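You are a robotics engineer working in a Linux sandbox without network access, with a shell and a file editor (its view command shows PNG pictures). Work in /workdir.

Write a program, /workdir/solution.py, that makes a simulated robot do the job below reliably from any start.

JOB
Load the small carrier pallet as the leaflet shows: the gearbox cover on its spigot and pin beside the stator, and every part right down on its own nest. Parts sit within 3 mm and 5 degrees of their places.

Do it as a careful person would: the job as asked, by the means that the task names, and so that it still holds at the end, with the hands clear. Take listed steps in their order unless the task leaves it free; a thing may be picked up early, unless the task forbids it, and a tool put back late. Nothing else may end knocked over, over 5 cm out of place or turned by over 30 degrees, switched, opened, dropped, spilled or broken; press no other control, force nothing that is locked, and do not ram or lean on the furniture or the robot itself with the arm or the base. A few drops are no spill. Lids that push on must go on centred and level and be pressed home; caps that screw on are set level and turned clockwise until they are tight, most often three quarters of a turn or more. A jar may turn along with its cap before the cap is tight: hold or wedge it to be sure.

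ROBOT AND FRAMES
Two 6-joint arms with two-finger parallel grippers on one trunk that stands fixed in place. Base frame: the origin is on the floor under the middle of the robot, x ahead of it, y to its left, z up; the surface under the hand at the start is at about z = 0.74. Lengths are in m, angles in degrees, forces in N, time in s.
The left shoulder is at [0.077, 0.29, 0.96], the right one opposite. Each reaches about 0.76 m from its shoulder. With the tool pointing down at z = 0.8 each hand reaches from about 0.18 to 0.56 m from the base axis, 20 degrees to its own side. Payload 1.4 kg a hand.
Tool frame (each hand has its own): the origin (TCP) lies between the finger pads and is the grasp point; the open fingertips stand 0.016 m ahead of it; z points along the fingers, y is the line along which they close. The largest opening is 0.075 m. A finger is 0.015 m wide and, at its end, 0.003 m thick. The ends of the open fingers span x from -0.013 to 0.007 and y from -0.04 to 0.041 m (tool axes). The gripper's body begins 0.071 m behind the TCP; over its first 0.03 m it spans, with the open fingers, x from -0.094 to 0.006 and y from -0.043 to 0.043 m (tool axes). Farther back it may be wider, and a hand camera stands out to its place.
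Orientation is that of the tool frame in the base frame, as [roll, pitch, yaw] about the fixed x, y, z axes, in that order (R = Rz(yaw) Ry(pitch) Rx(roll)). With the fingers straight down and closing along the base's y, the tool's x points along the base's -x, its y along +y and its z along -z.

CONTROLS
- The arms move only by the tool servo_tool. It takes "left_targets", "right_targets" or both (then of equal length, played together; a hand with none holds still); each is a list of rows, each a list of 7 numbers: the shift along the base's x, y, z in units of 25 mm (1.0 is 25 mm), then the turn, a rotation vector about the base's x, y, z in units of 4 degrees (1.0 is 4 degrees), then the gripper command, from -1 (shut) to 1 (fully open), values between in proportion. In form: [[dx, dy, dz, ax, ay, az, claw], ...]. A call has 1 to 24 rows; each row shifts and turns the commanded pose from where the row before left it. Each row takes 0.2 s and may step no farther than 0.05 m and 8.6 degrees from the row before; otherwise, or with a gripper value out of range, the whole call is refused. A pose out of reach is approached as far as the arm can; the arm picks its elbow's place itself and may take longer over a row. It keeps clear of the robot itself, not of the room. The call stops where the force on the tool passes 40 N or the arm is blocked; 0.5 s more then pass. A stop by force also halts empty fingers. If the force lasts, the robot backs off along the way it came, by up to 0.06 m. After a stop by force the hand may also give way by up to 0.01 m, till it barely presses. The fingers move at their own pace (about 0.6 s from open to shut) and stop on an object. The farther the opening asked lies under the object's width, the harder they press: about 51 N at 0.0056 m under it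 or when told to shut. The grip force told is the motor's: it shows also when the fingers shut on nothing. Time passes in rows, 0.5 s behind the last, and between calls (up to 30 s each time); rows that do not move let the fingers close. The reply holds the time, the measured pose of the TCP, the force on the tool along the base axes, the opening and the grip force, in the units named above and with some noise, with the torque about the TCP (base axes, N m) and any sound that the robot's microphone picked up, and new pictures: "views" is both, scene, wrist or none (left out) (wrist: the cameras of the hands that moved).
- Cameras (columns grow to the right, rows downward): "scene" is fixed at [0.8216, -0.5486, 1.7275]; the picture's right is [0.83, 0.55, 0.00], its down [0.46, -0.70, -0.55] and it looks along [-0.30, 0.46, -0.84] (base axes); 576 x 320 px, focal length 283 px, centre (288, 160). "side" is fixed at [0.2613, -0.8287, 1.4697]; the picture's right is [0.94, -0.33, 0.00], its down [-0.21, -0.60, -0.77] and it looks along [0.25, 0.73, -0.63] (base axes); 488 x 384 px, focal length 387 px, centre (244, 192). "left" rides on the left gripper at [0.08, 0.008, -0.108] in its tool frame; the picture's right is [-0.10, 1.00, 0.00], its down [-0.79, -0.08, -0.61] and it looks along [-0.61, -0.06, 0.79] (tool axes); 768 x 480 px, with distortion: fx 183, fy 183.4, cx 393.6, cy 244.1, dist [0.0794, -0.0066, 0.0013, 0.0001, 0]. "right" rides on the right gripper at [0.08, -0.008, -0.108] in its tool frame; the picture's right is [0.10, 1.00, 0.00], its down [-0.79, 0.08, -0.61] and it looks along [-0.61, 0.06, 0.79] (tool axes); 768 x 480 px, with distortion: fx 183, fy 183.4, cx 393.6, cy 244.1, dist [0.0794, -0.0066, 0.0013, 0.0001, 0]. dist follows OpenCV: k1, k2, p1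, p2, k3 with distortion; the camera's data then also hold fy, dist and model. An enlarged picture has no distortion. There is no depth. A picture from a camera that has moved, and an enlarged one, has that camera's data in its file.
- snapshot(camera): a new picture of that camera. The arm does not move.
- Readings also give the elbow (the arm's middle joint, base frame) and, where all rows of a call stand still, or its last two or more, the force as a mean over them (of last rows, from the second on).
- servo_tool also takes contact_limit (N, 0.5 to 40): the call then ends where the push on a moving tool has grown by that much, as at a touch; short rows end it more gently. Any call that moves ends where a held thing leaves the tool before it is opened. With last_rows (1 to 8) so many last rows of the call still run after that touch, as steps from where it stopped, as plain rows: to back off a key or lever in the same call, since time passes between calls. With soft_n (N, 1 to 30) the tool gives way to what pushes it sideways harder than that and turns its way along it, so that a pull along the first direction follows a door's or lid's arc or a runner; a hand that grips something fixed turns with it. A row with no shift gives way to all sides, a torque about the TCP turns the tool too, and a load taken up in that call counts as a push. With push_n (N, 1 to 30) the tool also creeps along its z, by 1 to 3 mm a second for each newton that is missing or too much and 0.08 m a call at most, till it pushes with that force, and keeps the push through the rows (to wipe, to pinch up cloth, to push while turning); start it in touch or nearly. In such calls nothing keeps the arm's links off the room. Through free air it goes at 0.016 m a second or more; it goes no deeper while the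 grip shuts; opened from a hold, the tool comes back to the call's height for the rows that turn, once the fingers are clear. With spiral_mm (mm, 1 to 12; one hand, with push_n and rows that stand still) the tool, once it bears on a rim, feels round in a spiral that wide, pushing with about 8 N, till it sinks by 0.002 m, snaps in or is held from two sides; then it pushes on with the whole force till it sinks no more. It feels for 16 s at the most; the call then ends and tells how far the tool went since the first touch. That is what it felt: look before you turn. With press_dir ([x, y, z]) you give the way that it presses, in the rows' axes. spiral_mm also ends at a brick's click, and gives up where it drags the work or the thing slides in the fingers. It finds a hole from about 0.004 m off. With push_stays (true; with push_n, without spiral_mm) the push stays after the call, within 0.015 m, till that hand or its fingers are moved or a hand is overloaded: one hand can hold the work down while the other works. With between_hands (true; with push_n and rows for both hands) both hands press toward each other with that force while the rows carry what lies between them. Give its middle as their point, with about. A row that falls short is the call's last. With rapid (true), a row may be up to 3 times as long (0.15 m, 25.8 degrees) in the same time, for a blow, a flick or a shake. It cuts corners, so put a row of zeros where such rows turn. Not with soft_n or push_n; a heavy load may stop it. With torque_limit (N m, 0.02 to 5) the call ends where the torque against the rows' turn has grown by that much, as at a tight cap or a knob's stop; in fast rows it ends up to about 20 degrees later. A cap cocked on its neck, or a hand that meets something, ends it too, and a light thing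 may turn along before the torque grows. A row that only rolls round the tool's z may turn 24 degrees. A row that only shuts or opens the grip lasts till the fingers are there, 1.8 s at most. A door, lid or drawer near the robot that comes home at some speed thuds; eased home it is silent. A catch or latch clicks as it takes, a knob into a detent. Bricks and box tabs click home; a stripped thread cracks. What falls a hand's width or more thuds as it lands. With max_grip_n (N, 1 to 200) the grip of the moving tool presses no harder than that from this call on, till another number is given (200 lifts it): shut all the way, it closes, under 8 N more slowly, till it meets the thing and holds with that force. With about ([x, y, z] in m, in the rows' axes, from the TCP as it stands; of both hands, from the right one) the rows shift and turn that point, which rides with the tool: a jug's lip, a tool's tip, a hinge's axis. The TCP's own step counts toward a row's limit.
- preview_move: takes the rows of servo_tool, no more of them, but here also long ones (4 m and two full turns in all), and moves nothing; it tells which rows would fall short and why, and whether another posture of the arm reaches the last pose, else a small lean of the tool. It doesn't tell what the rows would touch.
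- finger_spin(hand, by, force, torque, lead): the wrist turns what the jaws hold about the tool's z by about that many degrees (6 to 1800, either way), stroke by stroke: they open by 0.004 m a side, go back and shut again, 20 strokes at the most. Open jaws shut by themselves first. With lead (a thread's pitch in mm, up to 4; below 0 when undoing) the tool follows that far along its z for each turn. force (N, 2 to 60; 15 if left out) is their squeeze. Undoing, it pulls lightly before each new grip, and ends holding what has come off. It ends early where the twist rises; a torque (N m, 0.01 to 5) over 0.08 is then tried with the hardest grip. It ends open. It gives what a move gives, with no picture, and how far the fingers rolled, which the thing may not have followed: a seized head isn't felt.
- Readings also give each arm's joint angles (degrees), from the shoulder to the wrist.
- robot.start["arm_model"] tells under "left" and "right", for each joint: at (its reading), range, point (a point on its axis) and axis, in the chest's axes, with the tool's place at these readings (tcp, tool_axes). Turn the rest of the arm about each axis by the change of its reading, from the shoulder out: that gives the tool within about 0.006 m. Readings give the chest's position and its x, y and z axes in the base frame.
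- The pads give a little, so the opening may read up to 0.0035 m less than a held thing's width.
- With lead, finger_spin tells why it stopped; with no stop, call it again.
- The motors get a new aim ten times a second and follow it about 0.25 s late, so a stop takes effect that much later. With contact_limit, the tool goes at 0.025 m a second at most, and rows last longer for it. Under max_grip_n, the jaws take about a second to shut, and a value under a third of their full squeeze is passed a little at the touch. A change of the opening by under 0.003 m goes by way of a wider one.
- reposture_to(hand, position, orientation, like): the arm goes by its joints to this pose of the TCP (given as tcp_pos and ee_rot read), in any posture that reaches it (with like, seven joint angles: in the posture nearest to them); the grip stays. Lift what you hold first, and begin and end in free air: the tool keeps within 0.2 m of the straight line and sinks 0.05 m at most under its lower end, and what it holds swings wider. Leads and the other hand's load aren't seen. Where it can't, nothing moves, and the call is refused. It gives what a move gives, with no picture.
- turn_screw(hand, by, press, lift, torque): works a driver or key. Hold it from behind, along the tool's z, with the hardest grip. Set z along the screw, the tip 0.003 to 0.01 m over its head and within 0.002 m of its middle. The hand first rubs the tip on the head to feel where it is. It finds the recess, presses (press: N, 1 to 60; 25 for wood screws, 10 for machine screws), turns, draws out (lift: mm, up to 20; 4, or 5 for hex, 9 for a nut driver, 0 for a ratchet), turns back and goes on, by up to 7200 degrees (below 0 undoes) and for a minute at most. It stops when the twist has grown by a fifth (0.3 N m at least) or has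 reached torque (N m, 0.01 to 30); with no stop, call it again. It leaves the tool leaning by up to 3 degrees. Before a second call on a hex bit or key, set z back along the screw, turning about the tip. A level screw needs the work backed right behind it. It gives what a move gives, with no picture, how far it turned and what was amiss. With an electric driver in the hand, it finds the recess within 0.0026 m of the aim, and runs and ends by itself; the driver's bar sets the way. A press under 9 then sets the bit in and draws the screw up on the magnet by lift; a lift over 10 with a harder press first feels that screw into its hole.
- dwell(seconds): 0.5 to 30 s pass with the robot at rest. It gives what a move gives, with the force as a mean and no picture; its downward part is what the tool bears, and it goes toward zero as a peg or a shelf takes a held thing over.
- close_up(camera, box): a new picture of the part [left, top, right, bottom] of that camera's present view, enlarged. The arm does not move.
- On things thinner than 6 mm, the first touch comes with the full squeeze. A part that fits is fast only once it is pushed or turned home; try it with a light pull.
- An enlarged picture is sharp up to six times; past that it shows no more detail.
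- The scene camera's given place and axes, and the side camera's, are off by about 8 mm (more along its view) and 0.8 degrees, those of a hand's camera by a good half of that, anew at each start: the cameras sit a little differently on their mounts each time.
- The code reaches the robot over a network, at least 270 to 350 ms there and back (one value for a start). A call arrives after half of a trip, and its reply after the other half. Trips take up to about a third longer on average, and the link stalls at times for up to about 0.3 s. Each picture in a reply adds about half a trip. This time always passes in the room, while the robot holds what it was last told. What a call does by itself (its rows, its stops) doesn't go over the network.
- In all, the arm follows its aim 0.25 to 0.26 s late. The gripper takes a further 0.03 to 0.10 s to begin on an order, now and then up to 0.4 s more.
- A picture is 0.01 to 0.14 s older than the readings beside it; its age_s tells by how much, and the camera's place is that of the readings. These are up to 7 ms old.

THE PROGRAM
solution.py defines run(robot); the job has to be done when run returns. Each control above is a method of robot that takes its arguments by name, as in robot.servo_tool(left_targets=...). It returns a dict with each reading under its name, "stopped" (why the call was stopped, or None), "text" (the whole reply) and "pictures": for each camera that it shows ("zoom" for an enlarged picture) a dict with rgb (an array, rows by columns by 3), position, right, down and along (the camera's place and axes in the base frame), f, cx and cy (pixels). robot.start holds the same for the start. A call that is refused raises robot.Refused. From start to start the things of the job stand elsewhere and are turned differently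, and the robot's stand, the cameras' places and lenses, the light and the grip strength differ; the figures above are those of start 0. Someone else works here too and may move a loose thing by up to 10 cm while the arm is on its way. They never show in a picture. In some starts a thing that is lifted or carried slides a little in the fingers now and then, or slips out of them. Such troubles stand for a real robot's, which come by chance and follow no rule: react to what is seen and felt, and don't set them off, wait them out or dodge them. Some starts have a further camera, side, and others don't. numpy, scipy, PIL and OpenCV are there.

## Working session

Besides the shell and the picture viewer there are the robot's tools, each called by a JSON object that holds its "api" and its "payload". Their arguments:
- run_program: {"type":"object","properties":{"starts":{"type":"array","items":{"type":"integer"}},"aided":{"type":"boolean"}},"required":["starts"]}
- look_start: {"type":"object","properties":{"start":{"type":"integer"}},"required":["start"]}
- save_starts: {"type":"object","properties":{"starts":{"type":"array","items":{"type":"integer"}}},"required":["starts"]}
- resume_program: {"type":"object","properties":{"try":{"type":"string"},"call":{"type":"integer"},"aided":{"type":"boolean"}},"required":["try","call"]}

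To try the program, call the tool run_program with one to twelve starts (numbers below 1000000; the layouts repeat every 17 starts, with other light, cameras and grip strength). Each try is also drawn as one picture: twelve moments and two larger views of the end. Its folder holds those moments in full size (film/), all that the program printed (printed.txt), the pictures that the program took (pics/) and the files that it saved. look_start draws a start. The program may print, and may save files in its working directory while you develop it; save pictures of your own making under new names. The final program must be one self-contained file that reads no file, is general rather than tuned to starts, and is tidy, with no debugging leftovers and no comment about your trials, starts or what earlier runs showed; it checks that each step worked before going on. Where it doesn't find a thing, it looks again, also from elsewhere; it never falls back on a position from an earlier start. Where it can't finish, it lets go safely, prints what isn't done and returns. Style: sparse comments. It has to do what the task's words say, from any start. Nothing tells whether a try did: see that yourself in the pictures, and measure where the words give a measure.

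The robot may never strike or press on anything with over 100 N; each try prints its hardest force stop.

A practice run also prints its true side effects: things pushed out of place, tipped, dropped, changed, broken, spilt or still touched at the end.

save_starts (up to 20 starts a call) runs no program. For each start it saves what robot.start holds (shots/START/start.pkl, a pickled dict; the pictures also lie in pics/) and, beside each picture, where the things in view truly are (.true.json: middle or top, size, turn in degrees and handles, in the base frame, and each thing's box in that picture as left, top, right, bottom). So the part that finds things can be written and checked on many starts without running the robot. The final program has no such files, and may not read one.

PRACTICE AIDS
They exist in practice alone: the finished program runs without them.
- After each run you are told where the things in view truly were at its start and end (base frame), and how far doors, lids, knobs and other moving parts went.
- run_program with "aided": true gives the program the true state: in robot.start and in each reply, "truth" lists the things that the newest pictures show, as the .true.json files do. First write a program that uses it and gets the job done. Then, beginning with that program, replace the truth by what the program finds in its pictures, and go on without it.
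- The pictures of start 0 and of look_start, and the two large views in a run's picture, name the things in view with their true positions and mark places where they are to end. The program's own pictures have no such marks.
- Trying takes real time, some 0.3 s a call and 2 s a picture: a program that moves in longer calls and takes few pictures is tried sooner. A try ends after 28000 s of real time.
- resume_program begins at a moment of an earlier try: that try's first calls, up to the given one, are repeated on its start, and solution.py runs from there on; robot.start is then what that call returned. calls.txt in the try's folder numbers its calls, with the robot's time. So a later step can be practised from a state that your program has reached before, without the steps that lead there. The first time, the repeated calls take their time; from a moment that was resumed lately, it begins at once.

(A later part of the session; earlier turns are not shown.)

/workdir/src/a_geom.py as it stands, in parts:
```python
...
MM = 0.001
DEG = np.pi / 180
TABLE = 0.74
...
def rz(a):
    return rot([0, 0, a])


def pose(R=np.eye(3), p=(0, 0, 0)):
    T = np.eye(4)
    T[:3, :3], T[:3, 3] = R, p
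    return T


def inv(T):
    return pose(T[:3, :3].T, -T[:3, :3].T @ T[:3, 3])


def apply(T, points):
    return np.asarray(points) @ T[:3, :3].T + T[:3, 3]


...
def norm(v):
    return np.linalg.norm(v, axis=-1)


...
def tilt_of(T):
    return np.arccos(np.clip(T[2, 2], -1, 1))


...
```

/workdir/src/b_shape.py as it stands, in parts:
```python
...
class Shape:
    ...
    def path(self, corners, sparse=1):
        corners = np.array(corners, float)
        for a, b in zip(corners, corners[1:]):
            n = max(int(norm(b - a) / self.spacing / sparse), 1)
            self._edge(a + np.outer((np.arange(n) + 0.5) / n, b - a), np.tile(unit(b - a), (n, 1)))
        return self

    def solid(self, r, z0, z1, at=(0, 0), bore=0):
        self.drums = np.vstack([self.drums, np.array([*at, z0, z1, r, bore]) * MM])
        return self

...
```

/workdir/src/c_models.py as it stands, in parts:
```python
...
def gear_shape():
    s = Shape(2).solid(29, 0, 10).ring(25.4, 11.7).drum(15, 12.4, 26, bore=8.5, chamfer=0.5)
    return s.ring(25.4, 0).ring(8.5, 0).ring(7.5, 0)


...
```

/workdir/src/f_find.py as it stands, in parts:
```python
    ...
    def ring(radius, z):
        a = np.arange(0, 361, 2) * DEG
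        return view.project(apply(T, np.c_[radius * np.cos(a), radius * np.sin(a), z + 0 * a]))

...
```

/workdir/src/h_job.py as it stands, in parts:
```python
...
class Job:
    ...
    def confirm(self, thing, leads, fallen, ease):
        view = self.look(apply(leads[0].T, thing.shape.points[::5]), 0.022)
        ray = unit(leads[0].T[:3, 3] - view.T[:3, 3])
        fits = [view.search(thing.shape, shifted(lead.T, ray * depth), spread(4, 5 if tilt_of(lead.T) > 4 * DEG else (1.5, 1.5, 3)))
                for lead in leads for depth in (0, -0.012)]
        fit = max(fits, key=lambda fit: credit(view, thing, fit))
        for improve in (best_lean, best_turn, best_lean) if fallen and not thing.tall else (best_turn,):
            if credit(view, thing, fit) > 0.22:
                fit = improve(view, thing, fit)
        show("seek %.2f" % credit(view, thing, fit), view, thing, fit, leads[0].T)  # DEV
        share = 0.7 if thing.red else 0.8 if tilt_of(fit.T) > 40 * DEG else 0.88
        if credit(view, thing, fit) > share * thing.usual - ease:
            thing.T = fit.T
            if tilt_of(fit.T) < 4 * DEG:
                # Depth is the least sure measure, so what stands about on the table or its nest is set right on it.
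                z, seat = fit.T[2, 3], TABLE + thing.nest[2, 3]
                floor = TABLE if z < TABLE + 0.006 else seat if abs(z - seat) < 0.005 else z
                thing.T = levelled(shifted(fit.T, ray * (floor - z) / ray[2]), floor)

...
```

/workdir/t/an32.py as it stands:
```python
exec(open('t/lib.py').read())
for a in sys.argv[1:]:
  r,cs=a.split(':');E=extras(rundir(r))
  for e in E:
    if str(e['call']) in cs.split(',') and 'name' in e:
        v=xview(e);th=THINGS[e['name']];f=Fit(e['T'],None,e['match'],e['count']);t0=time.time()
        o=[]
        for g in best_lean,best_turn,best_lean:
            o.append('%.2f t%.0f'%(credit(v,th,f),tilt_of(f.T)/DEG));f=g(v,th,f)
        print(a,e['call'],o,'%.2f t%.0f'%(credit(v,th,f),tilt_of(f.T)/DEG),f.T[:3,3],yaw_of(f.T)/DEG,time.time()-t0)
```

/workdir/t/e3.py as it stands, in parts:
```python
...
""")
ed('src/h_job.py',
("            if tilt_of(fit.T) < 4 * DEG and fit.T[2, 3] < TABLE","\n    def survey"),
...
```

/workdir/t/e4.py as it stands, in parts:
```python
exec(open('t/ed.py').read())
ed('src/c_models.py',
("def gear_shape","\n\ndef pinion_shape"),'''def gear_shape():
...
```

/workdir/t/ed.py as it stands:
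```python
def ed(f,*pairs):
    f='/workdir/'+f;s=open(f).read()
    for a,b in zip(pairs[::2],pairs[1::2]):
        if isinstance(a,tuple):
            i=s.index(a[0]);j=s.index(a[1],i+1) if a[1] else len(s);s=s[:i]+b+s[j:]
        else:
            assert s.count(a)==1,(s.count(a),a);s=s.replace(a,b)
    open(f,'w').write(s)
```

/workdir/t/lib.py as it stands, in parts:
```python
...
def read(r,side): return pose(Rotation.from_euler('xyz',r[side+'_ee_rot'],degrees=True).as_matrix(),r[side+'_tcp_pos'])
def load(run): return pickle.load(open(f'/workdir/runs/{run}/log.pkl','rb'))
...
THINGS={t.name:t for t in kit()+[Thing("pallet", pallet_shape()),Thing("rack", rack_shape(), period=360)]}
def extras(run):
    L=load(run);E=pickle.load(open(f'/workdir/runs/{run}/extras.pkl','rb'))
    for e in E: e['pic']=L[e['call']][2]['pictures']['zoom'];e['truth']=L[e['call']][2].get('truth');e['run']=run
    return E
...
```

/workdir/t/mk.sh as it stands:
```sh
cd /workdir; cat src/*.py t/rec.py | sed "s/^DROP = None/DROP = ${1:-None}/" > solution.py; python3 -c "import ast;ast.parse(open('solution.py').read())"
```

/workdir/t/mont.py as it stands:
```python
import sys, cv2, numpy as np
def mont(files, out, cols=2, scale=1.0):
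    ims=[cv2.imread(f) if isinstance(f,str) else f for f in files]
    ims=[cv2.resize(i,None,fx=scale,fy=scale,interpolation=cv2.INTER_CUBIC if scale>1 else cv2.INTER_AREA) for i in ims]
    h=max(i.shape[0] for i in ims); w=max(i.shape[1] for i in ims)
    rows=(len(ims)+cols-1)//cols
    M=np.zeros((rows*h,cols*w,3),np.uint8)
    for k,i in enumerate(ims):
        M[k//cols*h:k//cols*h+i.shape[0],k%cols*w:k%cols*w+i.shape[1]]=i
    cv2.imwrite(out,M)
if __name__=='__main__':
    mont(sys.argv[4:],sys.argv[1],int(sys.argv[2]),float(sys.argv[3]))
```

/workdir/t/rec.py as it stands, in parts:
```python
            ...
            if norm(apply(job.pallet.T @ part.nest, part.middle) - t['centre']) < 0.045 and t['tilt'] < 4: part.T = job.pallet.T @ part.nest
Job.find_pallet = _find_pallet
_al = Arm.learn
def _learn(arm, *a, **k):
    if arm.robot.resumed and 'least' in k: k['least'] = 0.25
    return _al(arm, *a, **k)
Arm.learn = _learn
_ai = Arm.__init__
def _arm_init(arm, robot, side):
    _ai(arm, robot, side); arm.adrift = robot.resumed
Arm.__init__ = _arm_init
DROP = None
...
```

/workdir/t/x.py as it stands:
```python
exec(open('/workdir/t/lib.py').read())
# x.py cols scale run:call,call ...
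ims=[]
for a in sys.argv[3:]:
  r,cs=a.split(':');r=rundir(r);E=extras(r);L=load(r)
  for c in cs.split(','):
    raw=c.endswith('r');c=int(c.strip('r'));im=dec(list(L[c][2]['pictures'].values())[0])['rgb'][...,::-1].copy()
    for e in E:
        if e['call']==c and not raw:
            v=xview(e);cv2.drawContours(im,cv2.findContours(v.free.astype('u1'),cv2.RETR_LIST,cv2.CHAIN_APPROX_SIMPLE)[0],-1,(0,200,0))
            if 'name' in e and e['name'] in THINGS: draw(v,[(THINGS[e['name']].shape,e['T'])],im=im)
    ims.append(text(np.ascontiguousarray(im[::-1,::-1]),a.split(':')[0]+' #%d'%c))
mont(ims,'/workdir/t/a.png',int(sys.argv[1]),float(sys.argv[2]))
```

```bash
cd /workdir && grep  'seek.* gear' runs/032_start7/out.txt | cut -c1-36 | tr '\n' ';'; cat > t/an35.py <<'EOF'
exec(open('t/lib.py').read())
r=sys.argv[1];name=sys.argv[2];E=extras(r);L=load(r);th=THINGS[name];P=[e for e in E if e['tag']=='pallet'][-1]['prior']
tp=[t for l in L[:30] for t in l[2].get('truth') or [] if t['name']=='small carrier pallet']
W=pose(rz((tp[0]['yaw']+90)*DEG),[*tp[0]['centre'][:2],TABLE])@inv(P)
for e in E:
    if e.get('name')==name:
        t=[t for l in L[:e['call']+1] for t in l[2].get('truth') or [] if all(w in t['name'].split() for w in name.split())][-1]
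        d=(apply(W@e['T'],th.middle)-t['centre'])/MM
        if norm(d)<35: print(e['call'],e['tag'],'%.2f n%d'%(e['match'],e['count']),d.round(),round(tilt_of(e['T'])/DEG),t['tilt'])
EOF
python3 t/an35.py 032_start7 gear
```

```text
  #40 seek 0.26 gear m0.26 n217 [0.7;  #45 seek 0.24 gear m0.24 n213 [-6.;  #61 seek 0.40 gear m0.40 n205 [-3.;  #67 seek 0.26 gear m0.26 n201 [-0.;  #68 seek 0.21 gear m0.21 n195 [-8.;  #69 seek 0.23 gear m0.32 n91 [-1.2;  #73 seek 0.24 gear m0.24 n191 [1. ;  #74 seek 0.00 gear m0.27 n223 [-3.;  #75 seek 0.23 gear m0.23 n210 [-2.;  #79 seek 0.39 gear m0.39 n210 [9.3;  #80 seek 0.40 gear m0.40 n192 [6.2;  #81 seek 0.21 gear m0.21 n163 [-0.;  #85 seek 0.35 gear m0.47 n103 [6.7;  #91 seek 0.24 gear m0.24 n208 [-0.;  #92 seek 0.00 gear m0.32 n176 [4.7;  #93 seek 0.19 gear m0.19 n205 [-6.;  #100 seek 0.26 gear m0.26 n140 [-1;  #101 seek 0.19 gear m0.19 n199 [-9;  #105 seek 0.39 gear m0.39 n211 [-0;  #106 seek 0.35 gear m0.35 n191 [3.;  #107 seek 0.00 gear m0.29 n158 [0.;  #113 seek 0.29 gear m0.32 n114 [-1;  #117 seek 0.00 gear m0.48 n130 [-8;  #118 seek 0.20 gear m0.20 n187 [-1;  #119 seek 0.18 gear m0.18 n178 [-5;  #123 seek 0.42 gear m0.42 n209 [14;  #124 seek 0.00 gear m0.34 n168 [1.;  #125 seek 0.20 gear m0.20 n182 [-0;  #129 seek 0.00 gear m0.59 n181 [1.;  #130 seek 0.31 gear m0.31 n191 [8.;  #131 seek 0.45 gear m0.45 n189 [1.;  #137 seek 0.00 gear m0.43 n165 [-1;  #138 seek 0.24 gear m0.25 n135 [4.;  #139 seek 0.27 gear m0.27 n207 [-1;  #143 seek 0.00 gear m0.36 n162 [-0;  #144 seek 0.00 gear m0.21 n154 [0.;  #148 seek 0.22 gear m0.22 n203 [-0;  #155 seek 0.52 gear m0.52 n129 [1.;  #156 seek 0.36 gear m0.36 n205 [-0;  #157 seek 0.21 gear m0.21 n131 [-0;  #173 seek 0.25 gear m0.25 n137 [3.;  #188 seek 0.39 gear m0.39 n204 [0.;  #194 seek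 0.26 gear m0.26 n204 [2.;  #195 seek 0.23 gear m0.36 n81 [-11;  #196 seek 0.23 gear m0.23 n193 [-3;  #200 seek 0.18 gear m0.18 n135 [2.;  #201 seek 0.26 gear m0.26 n177 [-5;  #202 seek 0.19 gear m0.19 n157 [10;  #206 seek 0.39 gear m0.39 n208 [11;  #207 seek 0.40 gear m0.40 n193 [6.;  #208 seek 0.22 gear m0.22 n158 [0.;  #212 seek 0.33 gear m0.58 n79 [5. ;  #213 seek 0.21 gear m0.32 n94 [-0.;  #219 seek 0.29 gear m0.29 n215 [-5;  #220 seek 0.00 gear m0.42 n160 [7.;  #227 seek 0.24 gear m0.24 n148 [-2;  #231 seek 0.38 gear m0.38 n208 [-4;  #232 seek 0.34 gear m0.34 n193 [2.;  #233 seek 0.21 gear m0.21 n199 [18;  #239 seek 0.00 gear m0.21 n162 [1.;  #240 seek 0.31 gear m0.32 n121 [-3;  #241 seek 0.33 gear m0.33 n157 [-3;  #245 seek 0.22 gear m0.22 n159 [-0;  #246 seek 0.00 gear m0.23 n173 [-6;  #247 seek 0.20 gear m0.20 n162 [-0;  #251 seek 0.40 gear m0.40 n213 [5.;  #252 seek 0.00 gear m0.33 n164 [1.;  #253 seek 0.20 gear m0.20 n172 [2.;  #257 seek 0.00 gear m0.59 n174 [-0;  #258 seek 0.31 gear m0.31 n192 [6.;  #259 seek 0.38 gear m0.38 n216 [-1;  #265 seek 0.26 gear m0.26 n135 [6.;  #269 seek 0.00 gear m0.52 n163 [1.;  #270 seek 0.00 gear m0.21 n156 [-0;  #274 seek 0.16 gear m0.16 n215 [-5;  #275 seek 0.21 gear m0.21 n208 [0.;155 seek 0.52 0.52 n129 [ 0. -1.  1.] 180 180
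```

```bash
cd /workdir && python3 t/x.py 2 0.9 032_start7:155,155r
```

```text
(no output)
```

View /workdir/t/a.png

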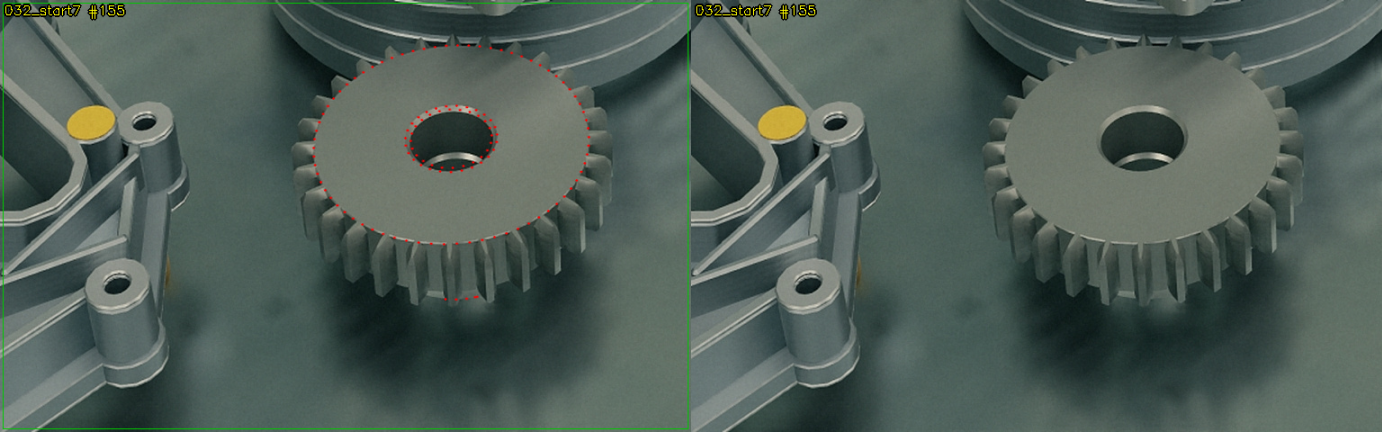

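```bash
cd /workdir && python3 - <<'EOF'
import sys; sys.path.insert(0,'t')
from ed import ed
ed('src/c_models.py','solid(29, 0, 10)','solid(29, 0, 10, bore=8.5)','.ring(8.5, 0).ring(7.5, 0)','.ring(8.4, 0).ring(7.6, 0.9)')
ed('src/h_job.py','''        share = 0.7 if thing.red else 0.8 if tilt_of(fit.T) > 40 * DEG else 0.88
''','''        tipped = tilt_of(fit.T) > 40 * DEG
        share = 0.7 if thing.red or thing.teeth and tipped else 0.8 if tipped else 0.88
''')
EOF
python3 t/an32.py 032_start7:155; sh t/mk.sh "{0:0.0,'shield':1}"
python3 - <<'EOF'
import sys; sys.path.insert(0,'/workdir/t')
from ed import ed
ed('t/rec.py','''Job.find_pallet = _find_pallet
''','''Job.find_pallet = _find_pallet
_sv = Job.survey
def _survey(job, things):
    if _rec.resumed and len(things) > 1:
        for part in job.parts:
            t = [t for n, t in _rec.truth.items() if all(w in n.split() for w in part.name.split())][0]
            if part.T is None and t['foot_top_z'][0] > TABLE + .005: part.lost_at = np.array(t['centre']) + .02; things.remove(part)
    _sv(job, things)
Job.survey = _survey
''')
EOF
sh t/mk.sh "{0:0.0,'shield':1}"
```

```text
032_start7:155 155 ['0.52 t180', '0.59 t180', '0.59 t180'] 0.60 t180 [ 0.579 -0.088  0.789] -167.88730544411044 1.6041016578674316
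```

{"api": "resume_program", "payload": {"try": "031_start7", "call": 238, "aided": true}}

```text
start 7: the program ran to its end; ended at 1159 s after 319 calls; force stops 0; side effects: none; picture: runs/033_start7/film.png
truly, at the start (base frame, m): small gearbox cover middle [0.617, 0.323, 0.763], turned -84.0 degrees; small wound stator middle [0.634, -0.513, 0.762], turned 13.0 degrees; small end shield middle [0.398, 0.247, 0.756], turned 145.0 degrees; small drive gear middle [0.458, -0.358, 0.753], turned 77.0 degrees; pinion shaft middle [0.426, -0.273, 0.77], turned -85.0 degrees; finished rotor middle [0.411, -0.515, 0.782], turned 125.0 degrees; wide sealed bearing middle [0.373, -0.186, 0.747], turned -178.0 degrees; narrow sealed bearing middle [0.377, -0.36, 0.745], turned -45.0 degrees; small carrier pallet middle [0.57, -0.05, 0.766], turned -90.0 degrees
truly, at the end (base frame, m): small gearbox cover middle [0.64, 0.033, 0.801], turned -90.0 degrees; small wound stator middle [0.64, -0.155, 0.789], turned -90.0 degrees; small end shield middle [0.496, 0.068, 0.79], turned -90.0 degrees; small drive gear middle [0.518, -0.042, 0.783], turned -147.0 degrees; pinion shaft middle [0.454, -0.042, 0.794], turned -55.0 degrees; finished rotor middle [0.486, -0.12, 0.806], turned 176.0 degrees; wide sealed bearing middle [0.52, -0.198, 0.777], turned 176.0 degrees; narrow sealed bearing middle [0.456, -0.198, 0.775], turned -17.0 degrees
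 -0.1  0.2 -0.   0.2 -0. ] truth [ 456. -198.] 30 -17.0 0
The pallet is loaded.
```

```bash
cd /workdir && grep -e gear -e shield -e STOP runs/033_start7/out.txt | cut -c1-125 | head -50
```

```text
  #49 seek 0.68 shield m0.68 n371 [0.2 -0.2 -0.4 -0.1 0.7 0.1] truth [398. 247.] 0 145.0 0
  #55 seek 0.68 gear m0.68 n117 [1.2 0.3 -1.9 -0.7 -0.5 0. ] truth [579. -97.] 22 102.0 180
plan gear 37.3/inf here 17.5 left tilt 129 [0. 58.] [-226. 170. 52. -20.] [-31. 69. 49. 15. 37. 36.] [-62. 62. 88. 70. -48. 3
  #60 sight gear m0.61 n155 [6. -1.5 3.5 -0.9 -0.1 -0. ] truth [579. -97.] 22 102.0 180
  #65 sight gear m0.62 n151 [-1.5 -0.7 -0.7 0.1 -0.1 0. ] truth [579. -97.] 22 102.0 180
  #76 held w58.9 gear m0.50 n160 [-1. 1.5 -0.8 0.2 0.1 0. ] truth [575. -93.] 36 103.0 179
  #80 held w58.9 gear m0.56 n156 [-0.1 -0. 0.1 0. -0. 0.1] truth [349. 131.] 57 -123.0 66
  #84 held w58.9 gear m0.48 n154 [-0. 0.2 0.3 0.1 -0. -0. ] truth [350. 130.] 28 -123.0 66
  #91 sight gear m0.09 n134 [5.9 -4.2 -1.3 -2. 1.3 -0.7] truth [348. 125.] 0 -122.0 0
gear: it is not where it was
  #96 seek 0.89 gear m0.89 n211 [-0.5 -0. 2.5 -0.3 0.2 -0.2] truth [348. 125.] 0 -122.0 0
plan gear 1.5/1.2 here 0.3 right tilt 20 [0. 30.] [-51. 8. 30. -25.] [56. 53. 73. 29. 0. -1.] [30. 53. 67. 36. 0. -2.]
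  #101 sight gear m0.74 n204 [-0.4 0.1 1.6 0.2 -0.1 0. ] truth [348. 125.] 0 -122.0 0
  #104 sight gear m0.76 n200 [-1.6 0.9 0.2 0.3 -0.1 -0. ] truth [348. 125.] 0 -122.0 0
  #111 held w29.4 gear m0.78 n141 [-0. 0.2 0.3 0.3 -0.2 0. ] truth [347. 123.] 22 -122.0 1
  #113 held w29.4 gear m0.72 n143 [-0. -0. 0. -0. 0. -0.] truth [520. -43.] 81 -147.0 0
  #117 held w29.4 gear m0.73 n142 [-0. -0. 0. -0. 0. -0.] truth [518. -42.] 50 -147.0 0
  #134 sight gear m0.68 n203 [0.1 0.3 0. 0.3 -0.3 -0. ] truth [518. -42.] 30 -147.0 0
plan shield 1.2/0.9 here 0.2 left tilt 0 [0. 30.] [-75. 118. 34. 0.] [-15. 31. 112. 30. 2. 52.] [-24. 53. 65. 56. 2. -82.]
  #139 sight shield m0.68 n371 [-2.1 3.6 0.2 -0.1 -0.1 0.3] truth [398. 247.] 0 145.0 0
  #142 sight shield m0.66 n348 [0. 0.5 0.8 -0. -0. 0.1] truth [398. 247.] 0 145.0 0
  #147 held w29.0 shield m0.66 n309 [0.1 0.5 0.3 0. -0.1 -0.1] truth [402. 247.] 28 145.0 0
DROP shield 60 ([0.41, 0.087, 0.774], 0.738, 18)
shield: it slipped out of the fingers
  #160 seek 0.31 shield m0.31 n91 [-2.9 -0. 0.2 115.6 -4.6 107.2] truth [410. 87.] -2 -82.0 18
  #164 seek 0.75 shield m0.75 n334 [0.1 -1.1 -5.4 -18.9 4.5 -3.7] truth [410. 87.] -2 -82.0 18
plan shield 1.5/1.1 here 0.4 left tilt 10 [0. 30.] [-75. 118. 34. 0.] [-39. 25. 119. 4. -4. 27.] [-30. 52. 65. 48. 9. 41.]
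  #166 sight shield m0.67 n362 [-1.2 3.4 -1.2 0.6 0.2 0.2] truth [410. 87.] -2 -82.0 18
  #169 sight shield m0.66 n338 [-0.4 -0.5 -0.3 -0. -0.1 -0.1] truth [410. 87.] -2 -82.0 18
  #174 held w29.0 shield m0.62 n289 [-0.2 2. 0.1 -0.1 0.2 0. ] truth [412. 87.] 27 -82.0 18
  #177 held w29.0 shield m0.61 n287 [-0. 0.2 0.1 0.1 -0.1 0.1] truth [498. 63.] 83 -90.0 1
  #184 held w29.0 shield m0.62 n290 [-0.1 -0.2 -0.1 -0. 0. -0.1] truth [497. 66.] 51 -90.0 1
  #202 sight shield m0.60 n352 [1.4 -1.5 0.3 -1.2 -0.7 0.1] truth [496. 68.] 34 -90.0 0
  #309 check gear m0.67 n214 [-0. 0.2 0. -0. 0.2 -0. ] truth [518. -42.] 30 -147.0 0
  #309 check shield m0.60 n378 [0.1 -0.6 0.2 0.1 -0.4 -0.5] truth [496. 68.] 34 -90.0 0
```

```bash
cd /workdir; sh t/mk.sh "{0:0.5,'cover':0.25,'stator':0.25,'gear':0.8,'shield':0.5,'rotor':0.35}"
```

```text
(no output)
```

{"api": "run_program", "payload": {"starts": [1,2,3,5,8,9,11,12,13,15], "aided": true}}

```text
start 1: the program ran to its end; ended at 1049 s after 504 calls; force stops 0; side effects: none; picture: runs/034_start1/film.png
truly, at the start (base frame, m): small gearbox cover middle [0.618, 0.379, 0.763], turned 104.0 degrees; small wound stator middle [0.743, -0.457, 0.762], turned -121.0 degrees; small end shield middle [0.322, 0.156, 0.756], turned 155.0 degrees; small drive gear middle [0.302, -0.239, 0.753], turned -60.0 degrees; pinion shaft middle [0.451, -0.306, 0.77], turned -169.0 degrees; finished rotor middle [0.299, -0.386, 0.782], turned 121.0 degrees; wide sealed bearing middle [0.384, -0.419, 0.747], turned 50.0 degrees; narrow sealed bearing middle [0.458, -0.424, 0.745], turned -124.0 degrees; small carrier pallet middle [0.57, -0.05, 0.766], turned -90.0 degrees
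truly, at the end (base frame, m): small gearbox cover middle [0.64, 0.033, 0.801], turned -90.0 degrees; small wound stator middle [0.639, -0.155, 0.789], turned -89.0 degrees; small end shield middle [0.495, 0.068, 0.79], turned -90.0 degrees; small drive gear middle [0.518, -0.042, 0.783], turned -88.0 degrees; pinion shaft middle [0.454, -0.042, 0.794], turned 60.0 degrees; finished rotor middle [0.486, -0.12, 0.806], turned -177.0 degrees; wide sealed bearing middle [0.52, -0.198, 0.777], turned 85.0 degrees; narrow sealed bearing middle [0.456, -0.198, 0.775], turned -88.0 degrees
 -0.1  0.2  0.2  0.2  0. ] truth [ 456. -198.] 30 -88.0 0
The pallet is loaded.

start 2: the program ran to its end; ended at 1285 s after 620 calls; force stops 0; side effects: none; picture: runs/034_start2/film.png
truly, at the start (base frame, m): small gearbox cover middle [0.752, 0.369, 0.763], turned 27.0 degrees; small wound stator middle [0.794, -0.38, 0.762], turned -121.0 degrees; small end shield middle [0.468, 0.305, 0.756], turned 155.0 degrees; small drive gear middle [0.349, -0.206, 0.753], turned 139.0 degrees; pinion shaft middle [0.454, -0.443, 0.77], turned -102.0 degrees; finished rotor middle [0.408, -0.055, 0.782], turned 164.0 degrees; wide sealed bearing middle [0.496, -0.266, 0.747], turned -143.0 degrees; narrow sealed bearing middle [0.516, -0.376, 0.745], turned 120.0 degrees; small carrier pallet middle [0.62, 0.0, 0.766], turned -90.0 degrees
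truly, at the end (base frame, m): small gearbox cover middle [0.69, 0.083, 0.801], turned -90.0 degrees; small wound stator middle [0.69, -0.105, 0.789], turned -89.0 degrees; small end shield middle [0.546, 0.118, 0.79], turned -90.0 degrees; small drive gear middle [0.568, 0.008, 0.783], turned -147.0 degrees; pinion shaft middle [0.504, 0.008, 0.794], turned 85.0 degrees; finished rotor middle [0.536, -0.07, 0.806], turned 177.0 degrees; wide sealed bearing middle [0.57, -0.148, 0.777], turned 149.0 degrees; narrow sealed bearing middle [0.506, -0.148, 0.775], turned 19.0 degrees
0.9  0.1  0.2  0.  -0.1  0.5] truth [504.   8.] 24 85.0 0
The pallet is loaded.

start 3: the program ran to its end; ended at 356 s after 101 calls; force stops 0; side effects: none; picture: runs/034_start3/film.png
truly, at the start (base frame, m): small gearbox cover middle [0.691, 0.372, 0.763], turned -20.0 degrees; small wound stator middle [0.746, -0.344, 0.762], turned -17.0 degrees; small end shield middle [0.484, 0.449, 0.756], turned 78.0 degrees; small drive gear middle [0.451, -0.288, 0.753], turned -41.0 degrees; pinion shaft middle [0.34, -0.387, 0.781], turned 93.0 degrees; finished rotor middle [0.561, -0.176, 0.768], turned -4.0 degrees; wide sealed bearing middle [0.332, -0.175, 0.747], turned 102.0 degrees; narrow sealed bearing middle [0.33, -0.398, 0.745], turned 51.0 degrees; small carrier pallet middle [0.57, 0.05, 0.766], turned -90.0 degrees
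truly, at the end (base frame, m): small gearbox cover middle [0.65, 0.188, 0.798], turned -75.0 degrees; small wound stator middle [0.746, -0.344, 0.762], turned -17.0 degrees; small end shield middle [0.484, 0.449, 0.756], turned 78.0 degrees; small drive gear middle [0.451, -0.288, 0.753], turned -41.0 degrees; pinion shaft middle [0.34, -0.387, 0.781], turned 93.0 degrees; finished rotor middle [0.561, -0.176, 0.768], turned -4.0 degrees; wide sealed bearing middle [0.332, -0.175, 0.747], turned 102.0 degrees; narrow sealed bearing middle [0.33, -0.398, 0.745], turned 51.0 degrees
 nest: cover, stator, gear, rotor, shield, wide bearing, narrow bearing, pinion

start 5: the program ran to its end; ended at 1022 s after 517 calls; force stops 0; side effects: none; picture: runs/034_start5/film.png
truly, at the start (base frame, m): small gearbox cover middle [0.771, 0.369, 0.763], turned 20.0 degrees; small wound stator middle [0.708, -0.357, 0.762], turned 38.0 degrees; small end shield middle [0.494, 0.352, 0.756], turned 36.0 degrees; small drive gear middle [0.3, -0.2, 0.753], turned 152.0 degrees; pinion shaft middle [0.296, -0.368, 0.77], turned -163.0 degrees; finished rotor middle [0.334, -0.064, 0.782], turned -144.0 degrees; wide sealed bearing middle [0.403, -0.518, 0.747], turned -77.0 degrees; narrow sealed bearing middle [0.438, -0.246, 0.745], turned 101.0 degrees; small carrier pallet middle [0.57, 0.0, 0.766], turned -90.0 degrees
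truly, at the end (base frame, m): small gearbox cover middle [0.64, 0.083, 0.801], turned -90.0 degrees; small wound stator middle [0.64, -0.105, 0.789], turned -89.0 degrees; small end shield middle [0.496, 0.118, 0.79], turned -90.0 degrees; small drive gear middle [0.518, 0.008, 0.783], turned -173.0 degrees; pinion shaft middle [0.454, 0.008, 0.794], turned -77.0 degrees; finished rotor middle [0.486, -0.07, 0.806], turned -158.0 degrees; wide sealed bearing middle [0.52, -0.148, 0.777], turned 3.0 degrees; narrow sealed bearing middle [0.456, -0.148, 0.775], turned 99.0 degrees
1 -0.5  0.2 -0.2  0.4  0. ] truth [ 456. -148.] 30 99.0 0
The pallet is loaded.

start 8: the program ran to its end; ended at 301 s after 85 calls; force stops 0; side effects: none; picture: runs/034_start8/film.png
truly, at the start (base frame, m): small gearbox cover middle [0.727, 0.443, 0.763], turned -72.0 degrees; small wound stator middle [0.712, -0.332, 0.762], turned -63.0 degrees; small end shield middle [0.288, 0.389, 0.756], turned 84.0 degrees; small drive gear middle [0.407, -0.23, 0.753], turned -6.0 degrees; pinion shaft middle [0.366, -0.398, 0.77], turned -121.0 degrees; finished rotor middle [0.526, -0.212, 0.782], turned 3.0 degrees; wide sealed bearing middle [0.455, -0.494, 0.747], turned 2.0 degrees; narrow sealed bearing middle [0.387, -0.326, 0.745], turned 29.0 degrees; small carrier pallet middle [0.57, 0.05, 0.766], turned -90.0 degrees
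truly, at the end (base frame, m): small gearbox cover middle [0.664, 0.175, 0.798], turned -86.0 degrees; small wound stator middle [0.712, -0.332, 0.762], turned -63.0 degrees; small end shield middle [0.288, 0.389, 0.756], turned 84.0 degrees; small drive gear middle [0.407, -0.23, 0.753], turned -6.0 degrees; pinion shaft middle [0.366, -0.398, 0.77], turned -121.0 degrees; finished rotor middle [0.526, -0.212, 0.782], turned 3.0 degrees; wide sealed bearing middle [0.455, -0.494, 0.747], turned 2.0 degrees; narrow sealed bearing middle [0.387, -0.326, 0.745], turned 29.0 degrees
 nest: cover, stator, gear, rotor, shield, wide bearing, narrow bearing, pinion

start 9: the program ran to its end; ended at 1200 s after 564 calls; force stops 0; side effects: none; picture: runs/034_start9/film.png
truly, at the start (base frame, m): small gearbox cover middle [0.625, 0.557, 0.763], turned 81.0 degrees; small wound stator middle [0.776, -0.168, 0.762], turned -171.0 degrees; small end shield middle [0.38, 0.478, 0.756], turned -170.0 degrees; small drive gear middle [0.333, 0.002, 0.753], turned -44.0 degrees; pinion shaft middle [0.501, -0.325, 0.77], turned 54.0 degrees; finished rotor middle [0.574, -0.37, 0.782], turned -95.0 degrees; wide sealed bearing middle [0.31, -0.305, 0.747], turned 119.0 degrees; narrow sealed bearing middle [0.444, -0.272, 0.745], turned -89.0 degrees; small carrier pallet middle [0.57, 0.15, 0.766], turned -90.0 degrees
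truly, at the end (base frame, m): small gearbox cover middle [0.64, 0.233, 0.801], turned -90.0 degrees; small wound stator middle [0.638, 0.046, 0.789], turned -89.0 degrees; small end shield middle [0.496, 0.268, 0.79], turned -90.0 degrees; small drive gear middle [0.518, 0.158, 0.783], turned 125.0 degrees; pinion shaft middle [0.454, 0.158, 0.794], turned 109.0 degrees; finished rotor middle [0.486, 0.08, 0.806], turned -46.0 degrees; wide sealed bearing middle [0.52, 0.002, 0.777], turned -89.0 degrees; narrow sealed bearing middle [0.456, 0.002, 0.775], turned 139.0 degrees
.3  1.  -0.  -0.6  0.   0.3] truth [454. 158.] 24 109.0 0
The pallet is loaded.

start 11: the program ran to its end; ended at 898 s after 477 calls; force stops 0; side effects: none; picture: runs/034_start11/film.png
truly, at the start (base frame, m): small gearbox cover middle [0.623, 0.415, 0.763], turned -105.0 degrees; small wound stator middle [0.662, -0.33, 0.762], turned -93.0 degrees; small end shield middle [0.348, 0.305, 0.756], turned -140.0 degrees; small drive gear middle [0.323, -0.286, 0.753], turned -86.0 degrees; pinion shaft middle [0.389, -0.409, 0.77], turned 176.0 degrees; finished rotor middle [0.366, -0.162, 0.782], turned -56.0 degrees; wide sealed bearing middle [0.417, -0.285, 0.747], turned -39.0 degrees; narrow sealed bearing middle [0.435, -0.482, 0.745], turned 128.0 degrees; small carrier pallet middle [0.57, 0.0, 0.766], turned -90.0 degrees
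truly, at the end (base frame, m): small gearbox cover middle [0.64, 0.084, 0.801], turned -90.0 degrees; small wound stator middle [0.639, -0.105, 0.789], turned -89.0 degrees; small end shield middle [0.496, 0.118, 0.79], turned -90.0 degrees; small drive gear middle [0.518, 0.008, 0.783], turned -80.0 degrees; pinion shaft middle [0.454, 0.008, 0.794], turned -133.0 degrees; finished rotor middle [0.486, -0.07, 0.806], turned 8.0 degrees; wide sealed bearing middle [0.52, -0.148, 0.777], turned -23.0 degrees; narrow sealed bearing middle [0.456, -0.148, 0.775], turned 170.0 degrees
 -0.2 -0.   0.   0.4 -0. ] truth [ 456. -148.] 30 170.0 0
The pallet is loaded.

start 12: the program ran to its end; ended at 1030 s after 497 calls; force stops 0; side effects: none; picture: runs/034_start12/film.png
truly, at the start (base frame, m): small gearbox cover middle [0.766, 0.403, 0.763], turned -13.0 degrees; small wound stator middle [0.647, -0.331, 0.762], turned -16.0 degrees; small end shield middle [0.501, 0.391, 0.756], turned 59.0 degrees; small drive gear middle [0.317, -0.12, 0.753], turned 159.0 degrees; pinion shaft middle [0.443, -0.344, 0.77], turned 83.0 degrees; finished rotor middle [0.548, -0.18, 0.782], turned -91.0 degrees; wide sealed bearing middle [0.469, -0.42, 0.747], turned -128.0 degrees; narrow sealed bearing middle [0.388, -0.457, 0.745], turned -121.0 degrees; small carrier pallet middle [0.57, 0.05, 0.766], turned -90.0 degrees
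truly, at the end (base frame, m): small gearbox cover middle [0.64, 0.133, 0.801], turned -90.0 degrees; small wound stator middle [0.639, -0.055, 0.789], turned -89.0 degrees; small end shield middle [0.495, 0.168, 0.79], turned -90.0 degrees; small drive gear middle [0.518, 0.058, 0.783], turned -121.0 degrees; pinion shaft middle [0.454, 0.058, 0.794], turned 131.0 degrees; finished rotor middle [0.486, -0.02, 0.806], turned -125.0 degrees; wide sealed bearing middle [0.52, -0.098, 0.777], turned -155.0 degrees; narrow sealed bearing middle [0.456, -0.098, 0.775], turned -75.0 degrees
.1 -0.2  0.1 -0.1  0.4 -0. ] truth [456. -98.] 30 -75.0 0
The pallet is loaded.

start 13: the program ran to its end; ended at 1618 s after 772 calls; force stops 2, the hardest at 40 N; side effects: none; picture: runs/034_start13/film.png
truly, at the start (base frame, m): small gearbox cover middle [0.774, 0.434, 0.763], turned 35.0 degrees; small wound stator middle [0.787, -0.33, 0.762], turned -144.0 degrees; small end shield middle [0.499, 0.376, 0.756], turned -52.0 degrees; small drive gear middle [0.5, -0.262, 0.753], turned 154.0 degrees; pinion shaft middle [0.39, -0.056, 0.77], turned 153.0 degrees; finished rotor middle [0.402, -0.36, 0.782], turned -21.0 degrees; wide sealed bearing middle [0.54, -0.488, 0.747], turned 148.0 degrees; narrow sealed bearing middle [0.374, -0.266, 0.745], turned -46.0 degrees; small carrier pallet middle [0.62, 0.05, 0.766], turned -90.0 degrees
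truly, at the end (base frame, m): small gearbox cover middle [0.69, 0.133, 0.801], turned -90.0 degrees; small wound stator middle [0.69, -0.054, 0.789], turned -90.0 degrees; small end shield middle [0.546, 0.168, 0.79], turned -90.0 degrees; small drive gear middle [0.568, 0.058, 0.783], turned 180.0 degrees; pinion shaft middle [0.504, 0.058, 0.794], turned 172.0 degrees; finished rotor middle [0.536, -0.02, 0.806], turned 14.0 degrees; wide sealed bearing middle [0.57, -0.098, 0.777], turned 139.0 degrees; narrow sealed bearing middle [0.506, -0.098, 0.775], turned -106.0 degrees
.  -0.3  0.  -0.1  0.3  0.3] truth [504.  58.] 24 172.0 0
The pallet is loaded.

start 15: the program ran to its end; ended at 1116 s after 533 calls; force stops 0; side effects: none; picture: runs/034_start15/film.png
truly, at the start (base frame, m): small gearbox cover middle [0.791, 0.352, 0.763], turned -7.0 degrees; small wound stator middle [0.75, -0.361, 0.762], turned -133.0 degrees; small end shield middle [0.383, 0.281, 0.756], turned -30.0 degrees; small drive gear middle [0.406, -0.188, 0.753], turned -176.0 degrees; pinion shaft middle [0.375, -0.372, 0.77], turned 9.0 degrees; finished rotor middle [0.539, -0.287, 0.782], turned -154.0 degrees; wide sealed bearing middle [0.522, -0.408, 0.747], turned -67.0 degrees; narrow sealed bearing middle [0.563, -0.521, 0.745], turned -39.0 degrees; small carrier pallet middle [0.62, 0.0, 0.766], turned -90.0 degrees
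truly, at the end (base frame, m): small gearbox cover middle [0.69, 0.083, 0.801], turned -90.0 degrees; small wound stator middle [0.689, -0.105, 0.789], turned -90.0 degrees; small end shield middle [0.546, 0.118, 0.79], turned -90.0 degrees; small drive gear middle [0.568, 0.008, 0.783], turned -162.0 degrees; pinion shaft middle [0.504, 0.008, 0.794], turned -50.0 degrees; finished rotor middle [0.536, -0.07, 0.806], turned -104.0 degrees; wide sealed bearing middle [0.57, -0.148, 0.777], turned -54.0 degrees; narrow sealed bearing middle [0.506, -0.148, 0.775], turned 6.0 degrees
.1  0.1 -0.2 -0.2  0.3 -0. ] truth [ 506. -148.] 30 6.0 0
The pallet is loaded.
```

```bash
cd /workdir; for d in runs/034_*; do echo $d $(grep '^DROP' $d/out.txt | sed 's/(\[.*\],//;s/DROP//' | tr '\n' ' '); done; for s in 3 8; do grep -A30 '^DROP' runs/034_start$s/out.txt | grep -v -e tap -e pallet | cut -c1-150; done
```

```text
runs/034_start1 gear 47 0.757, 23) pinion 105 0.737, 90)
runs/034_start11 stator 90 0.737, 16)
runs/034_start12 gear 41 0.76, 9) shield 46 0.739, 14) wide bearing 98 0.74, 0)
runs/034_start13 gear 89 0.762, 0) shield 102 0.739, 19) wide bearing 91 0.74, 0) narrow bearing 12 0.74, 0)
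runs/034_start15 stator 73 0.734, 18) wide bearing 5 0.766, 20) pinion 47 0.726, 108)
runs/034_start2 gear 105 0.757, 26) rotor 109 0.74, 0) wide bearing 66 0.762, 0) narrow bearing 12 0.737, 142) pinion 89 0.731, 108)
runs/034_start3 cover 42 0.756, 11)
runs/034_start5 gear 97 0.762, 0) wide bearing 47 0.762, 23) narrow bearing 99 0.74, 0)
runs/034_start8 cover 46 0.755, 10)
runs/034_start9 gear 76 0.757, 26) wide bearing 35 0.738, 26) narrow bearing 38 0.762, 0)
DROP cover 42 ([0.65, 0.188, 0.798], 0.756, 11)
cover: it slipped out of the fingers
  #92 seek 0.29 cover m0.29 n432 [-0.8 2.6 -0.8 -3.1 2.3 -2. ] truth [650. 188.] 16 -75.0 11
  #93 seek 0.32 cover m0.32 n309 [-7.2 -2.9 5.3 -37.9 7.5 -40.2] truth [650. 188.] 16 -75.0 11
  #94 seek 0.36 cover m0.36 n355 [-5.4 -5.1 1.7 35.4 7.4 47. ] truth [650. 188.] 16 -75.0 11
  #98 seek 0.41 cover m0.41 n294 [6.7 -3.8 -5.9 -65.6 0.5 -80.6] truth [650. 188.] 16 -75.0 11
plan cover inf/inf here inf
cover: no grasp reaches it
Stopped: gave up cover
Not on its nest: cover, stator, gear, rotor, shield, wide bearing, narrow bearing, pinion
cpu 189
DROP cover 46 ([0.664, 0.175, 0.798], 0.755, 10)
cover: it slipped out of the fingers
  #76 seek 0.31 cover m0.31 n376 [22.6 4.5 -11.5 -61.6 -1.1 -86.3] truth [664. 175.] 15 -86.0 10
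  #77 seek 0.36 cover m0.36 n337 [0.7 2.8 0.5 101.7 -0.4 127.2] truth [664. 175.] 15 -86.0 10
  #78 seek 0.31 cover m0.31 n413 [-2.1 -0.7 -0.7 0.3 1.7 3.4] truth [664. 175.] 15 -86.0 10
  #82 seek 0.40 cover m0.40 n312 [6.3 -0.8 -4.8 -20.8 -0.5 -26.8] truth [664. 175.] 15 -86.0 10
plan cover inf/inf here inf
cover: no grasp reaches it
Stopped: gave up cover
Not on its nest: cover, stator, gear, rotor, shield, wide bearing, narrow bearing, pinion
cpu 164
```

```bash
cd /workdir && (python3 t/an31.py '034_start3' cover '(0,10,20,34)' > t/o1.txt 2>&1 &) ; python3 t/an31.py '034_start8' cover '(0,10,20,34)' > t/o2.txt 2>&1; sleep 8; cat t/o1.txt t/o2.txt; python3 t/an35.py 034_start3 cover | tail -4; python3 t/an35.py 034_start8 cover | tail -4; python3 t/x.py 3 0.65 034_start3:91,92,98 034_start8:75,78,82
```

```text
034_start3 cover 91 tilt 11 | 0.36 d119 t34, 0.35 d120 t34, 0.34 d134 t34, 0.34 d111 t33, 0.33 d6 t2, 0.33 d120 t34, 0.33 d82 t34, 45s
034_start3 cover 97 tilt 11 | 0.36 d60 t34, 0.35 d112 t36, 0.35 d142 t33, 0.35 d89 t34, 0.34 d169 t35, 0.33 d171 t34, 0.33 d9 t4, 42s
034_start8 cover 75 tilt 10 | 0.36 d57 t33, 0.36 d86 t35, 0.35 d89 t35, 0.34 d164 t35, 0.34 d60 t33, 0.34 d115 t34, 0.33 d118 t32, 52s
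034_start8 cover 81 tilt 10 | 0.44 d151 t34, 0.38 d115 t34, 0.37 d74 t32, 0.36 d70 t35, 0.33 d154 t34, 0.33 d70 t32, 0.32 d103 t33, 53s
49 seek 0.56 0.56 n464 [-5. -3.  0.] 1 0
71 sight 0.59 n616 [ 1. -2. -2.] 0 0
74 sight 0.54 n574 [ 1. -4. -2.] 0 0
81 held w39.2 0.51 n528 [ 1. -5.  1.] 0 1
54 seek 0.65 0.65 n635 [-6. -1. -1.] 0 0
56 sight 0.49 n459 [-4. -2. -2.] 1 0
59 sight 0.58 n505 [-3. -3. -3.] 0 0
65 held w39.2 0.58 n383 [-2. -3. -0.] 1 1
```

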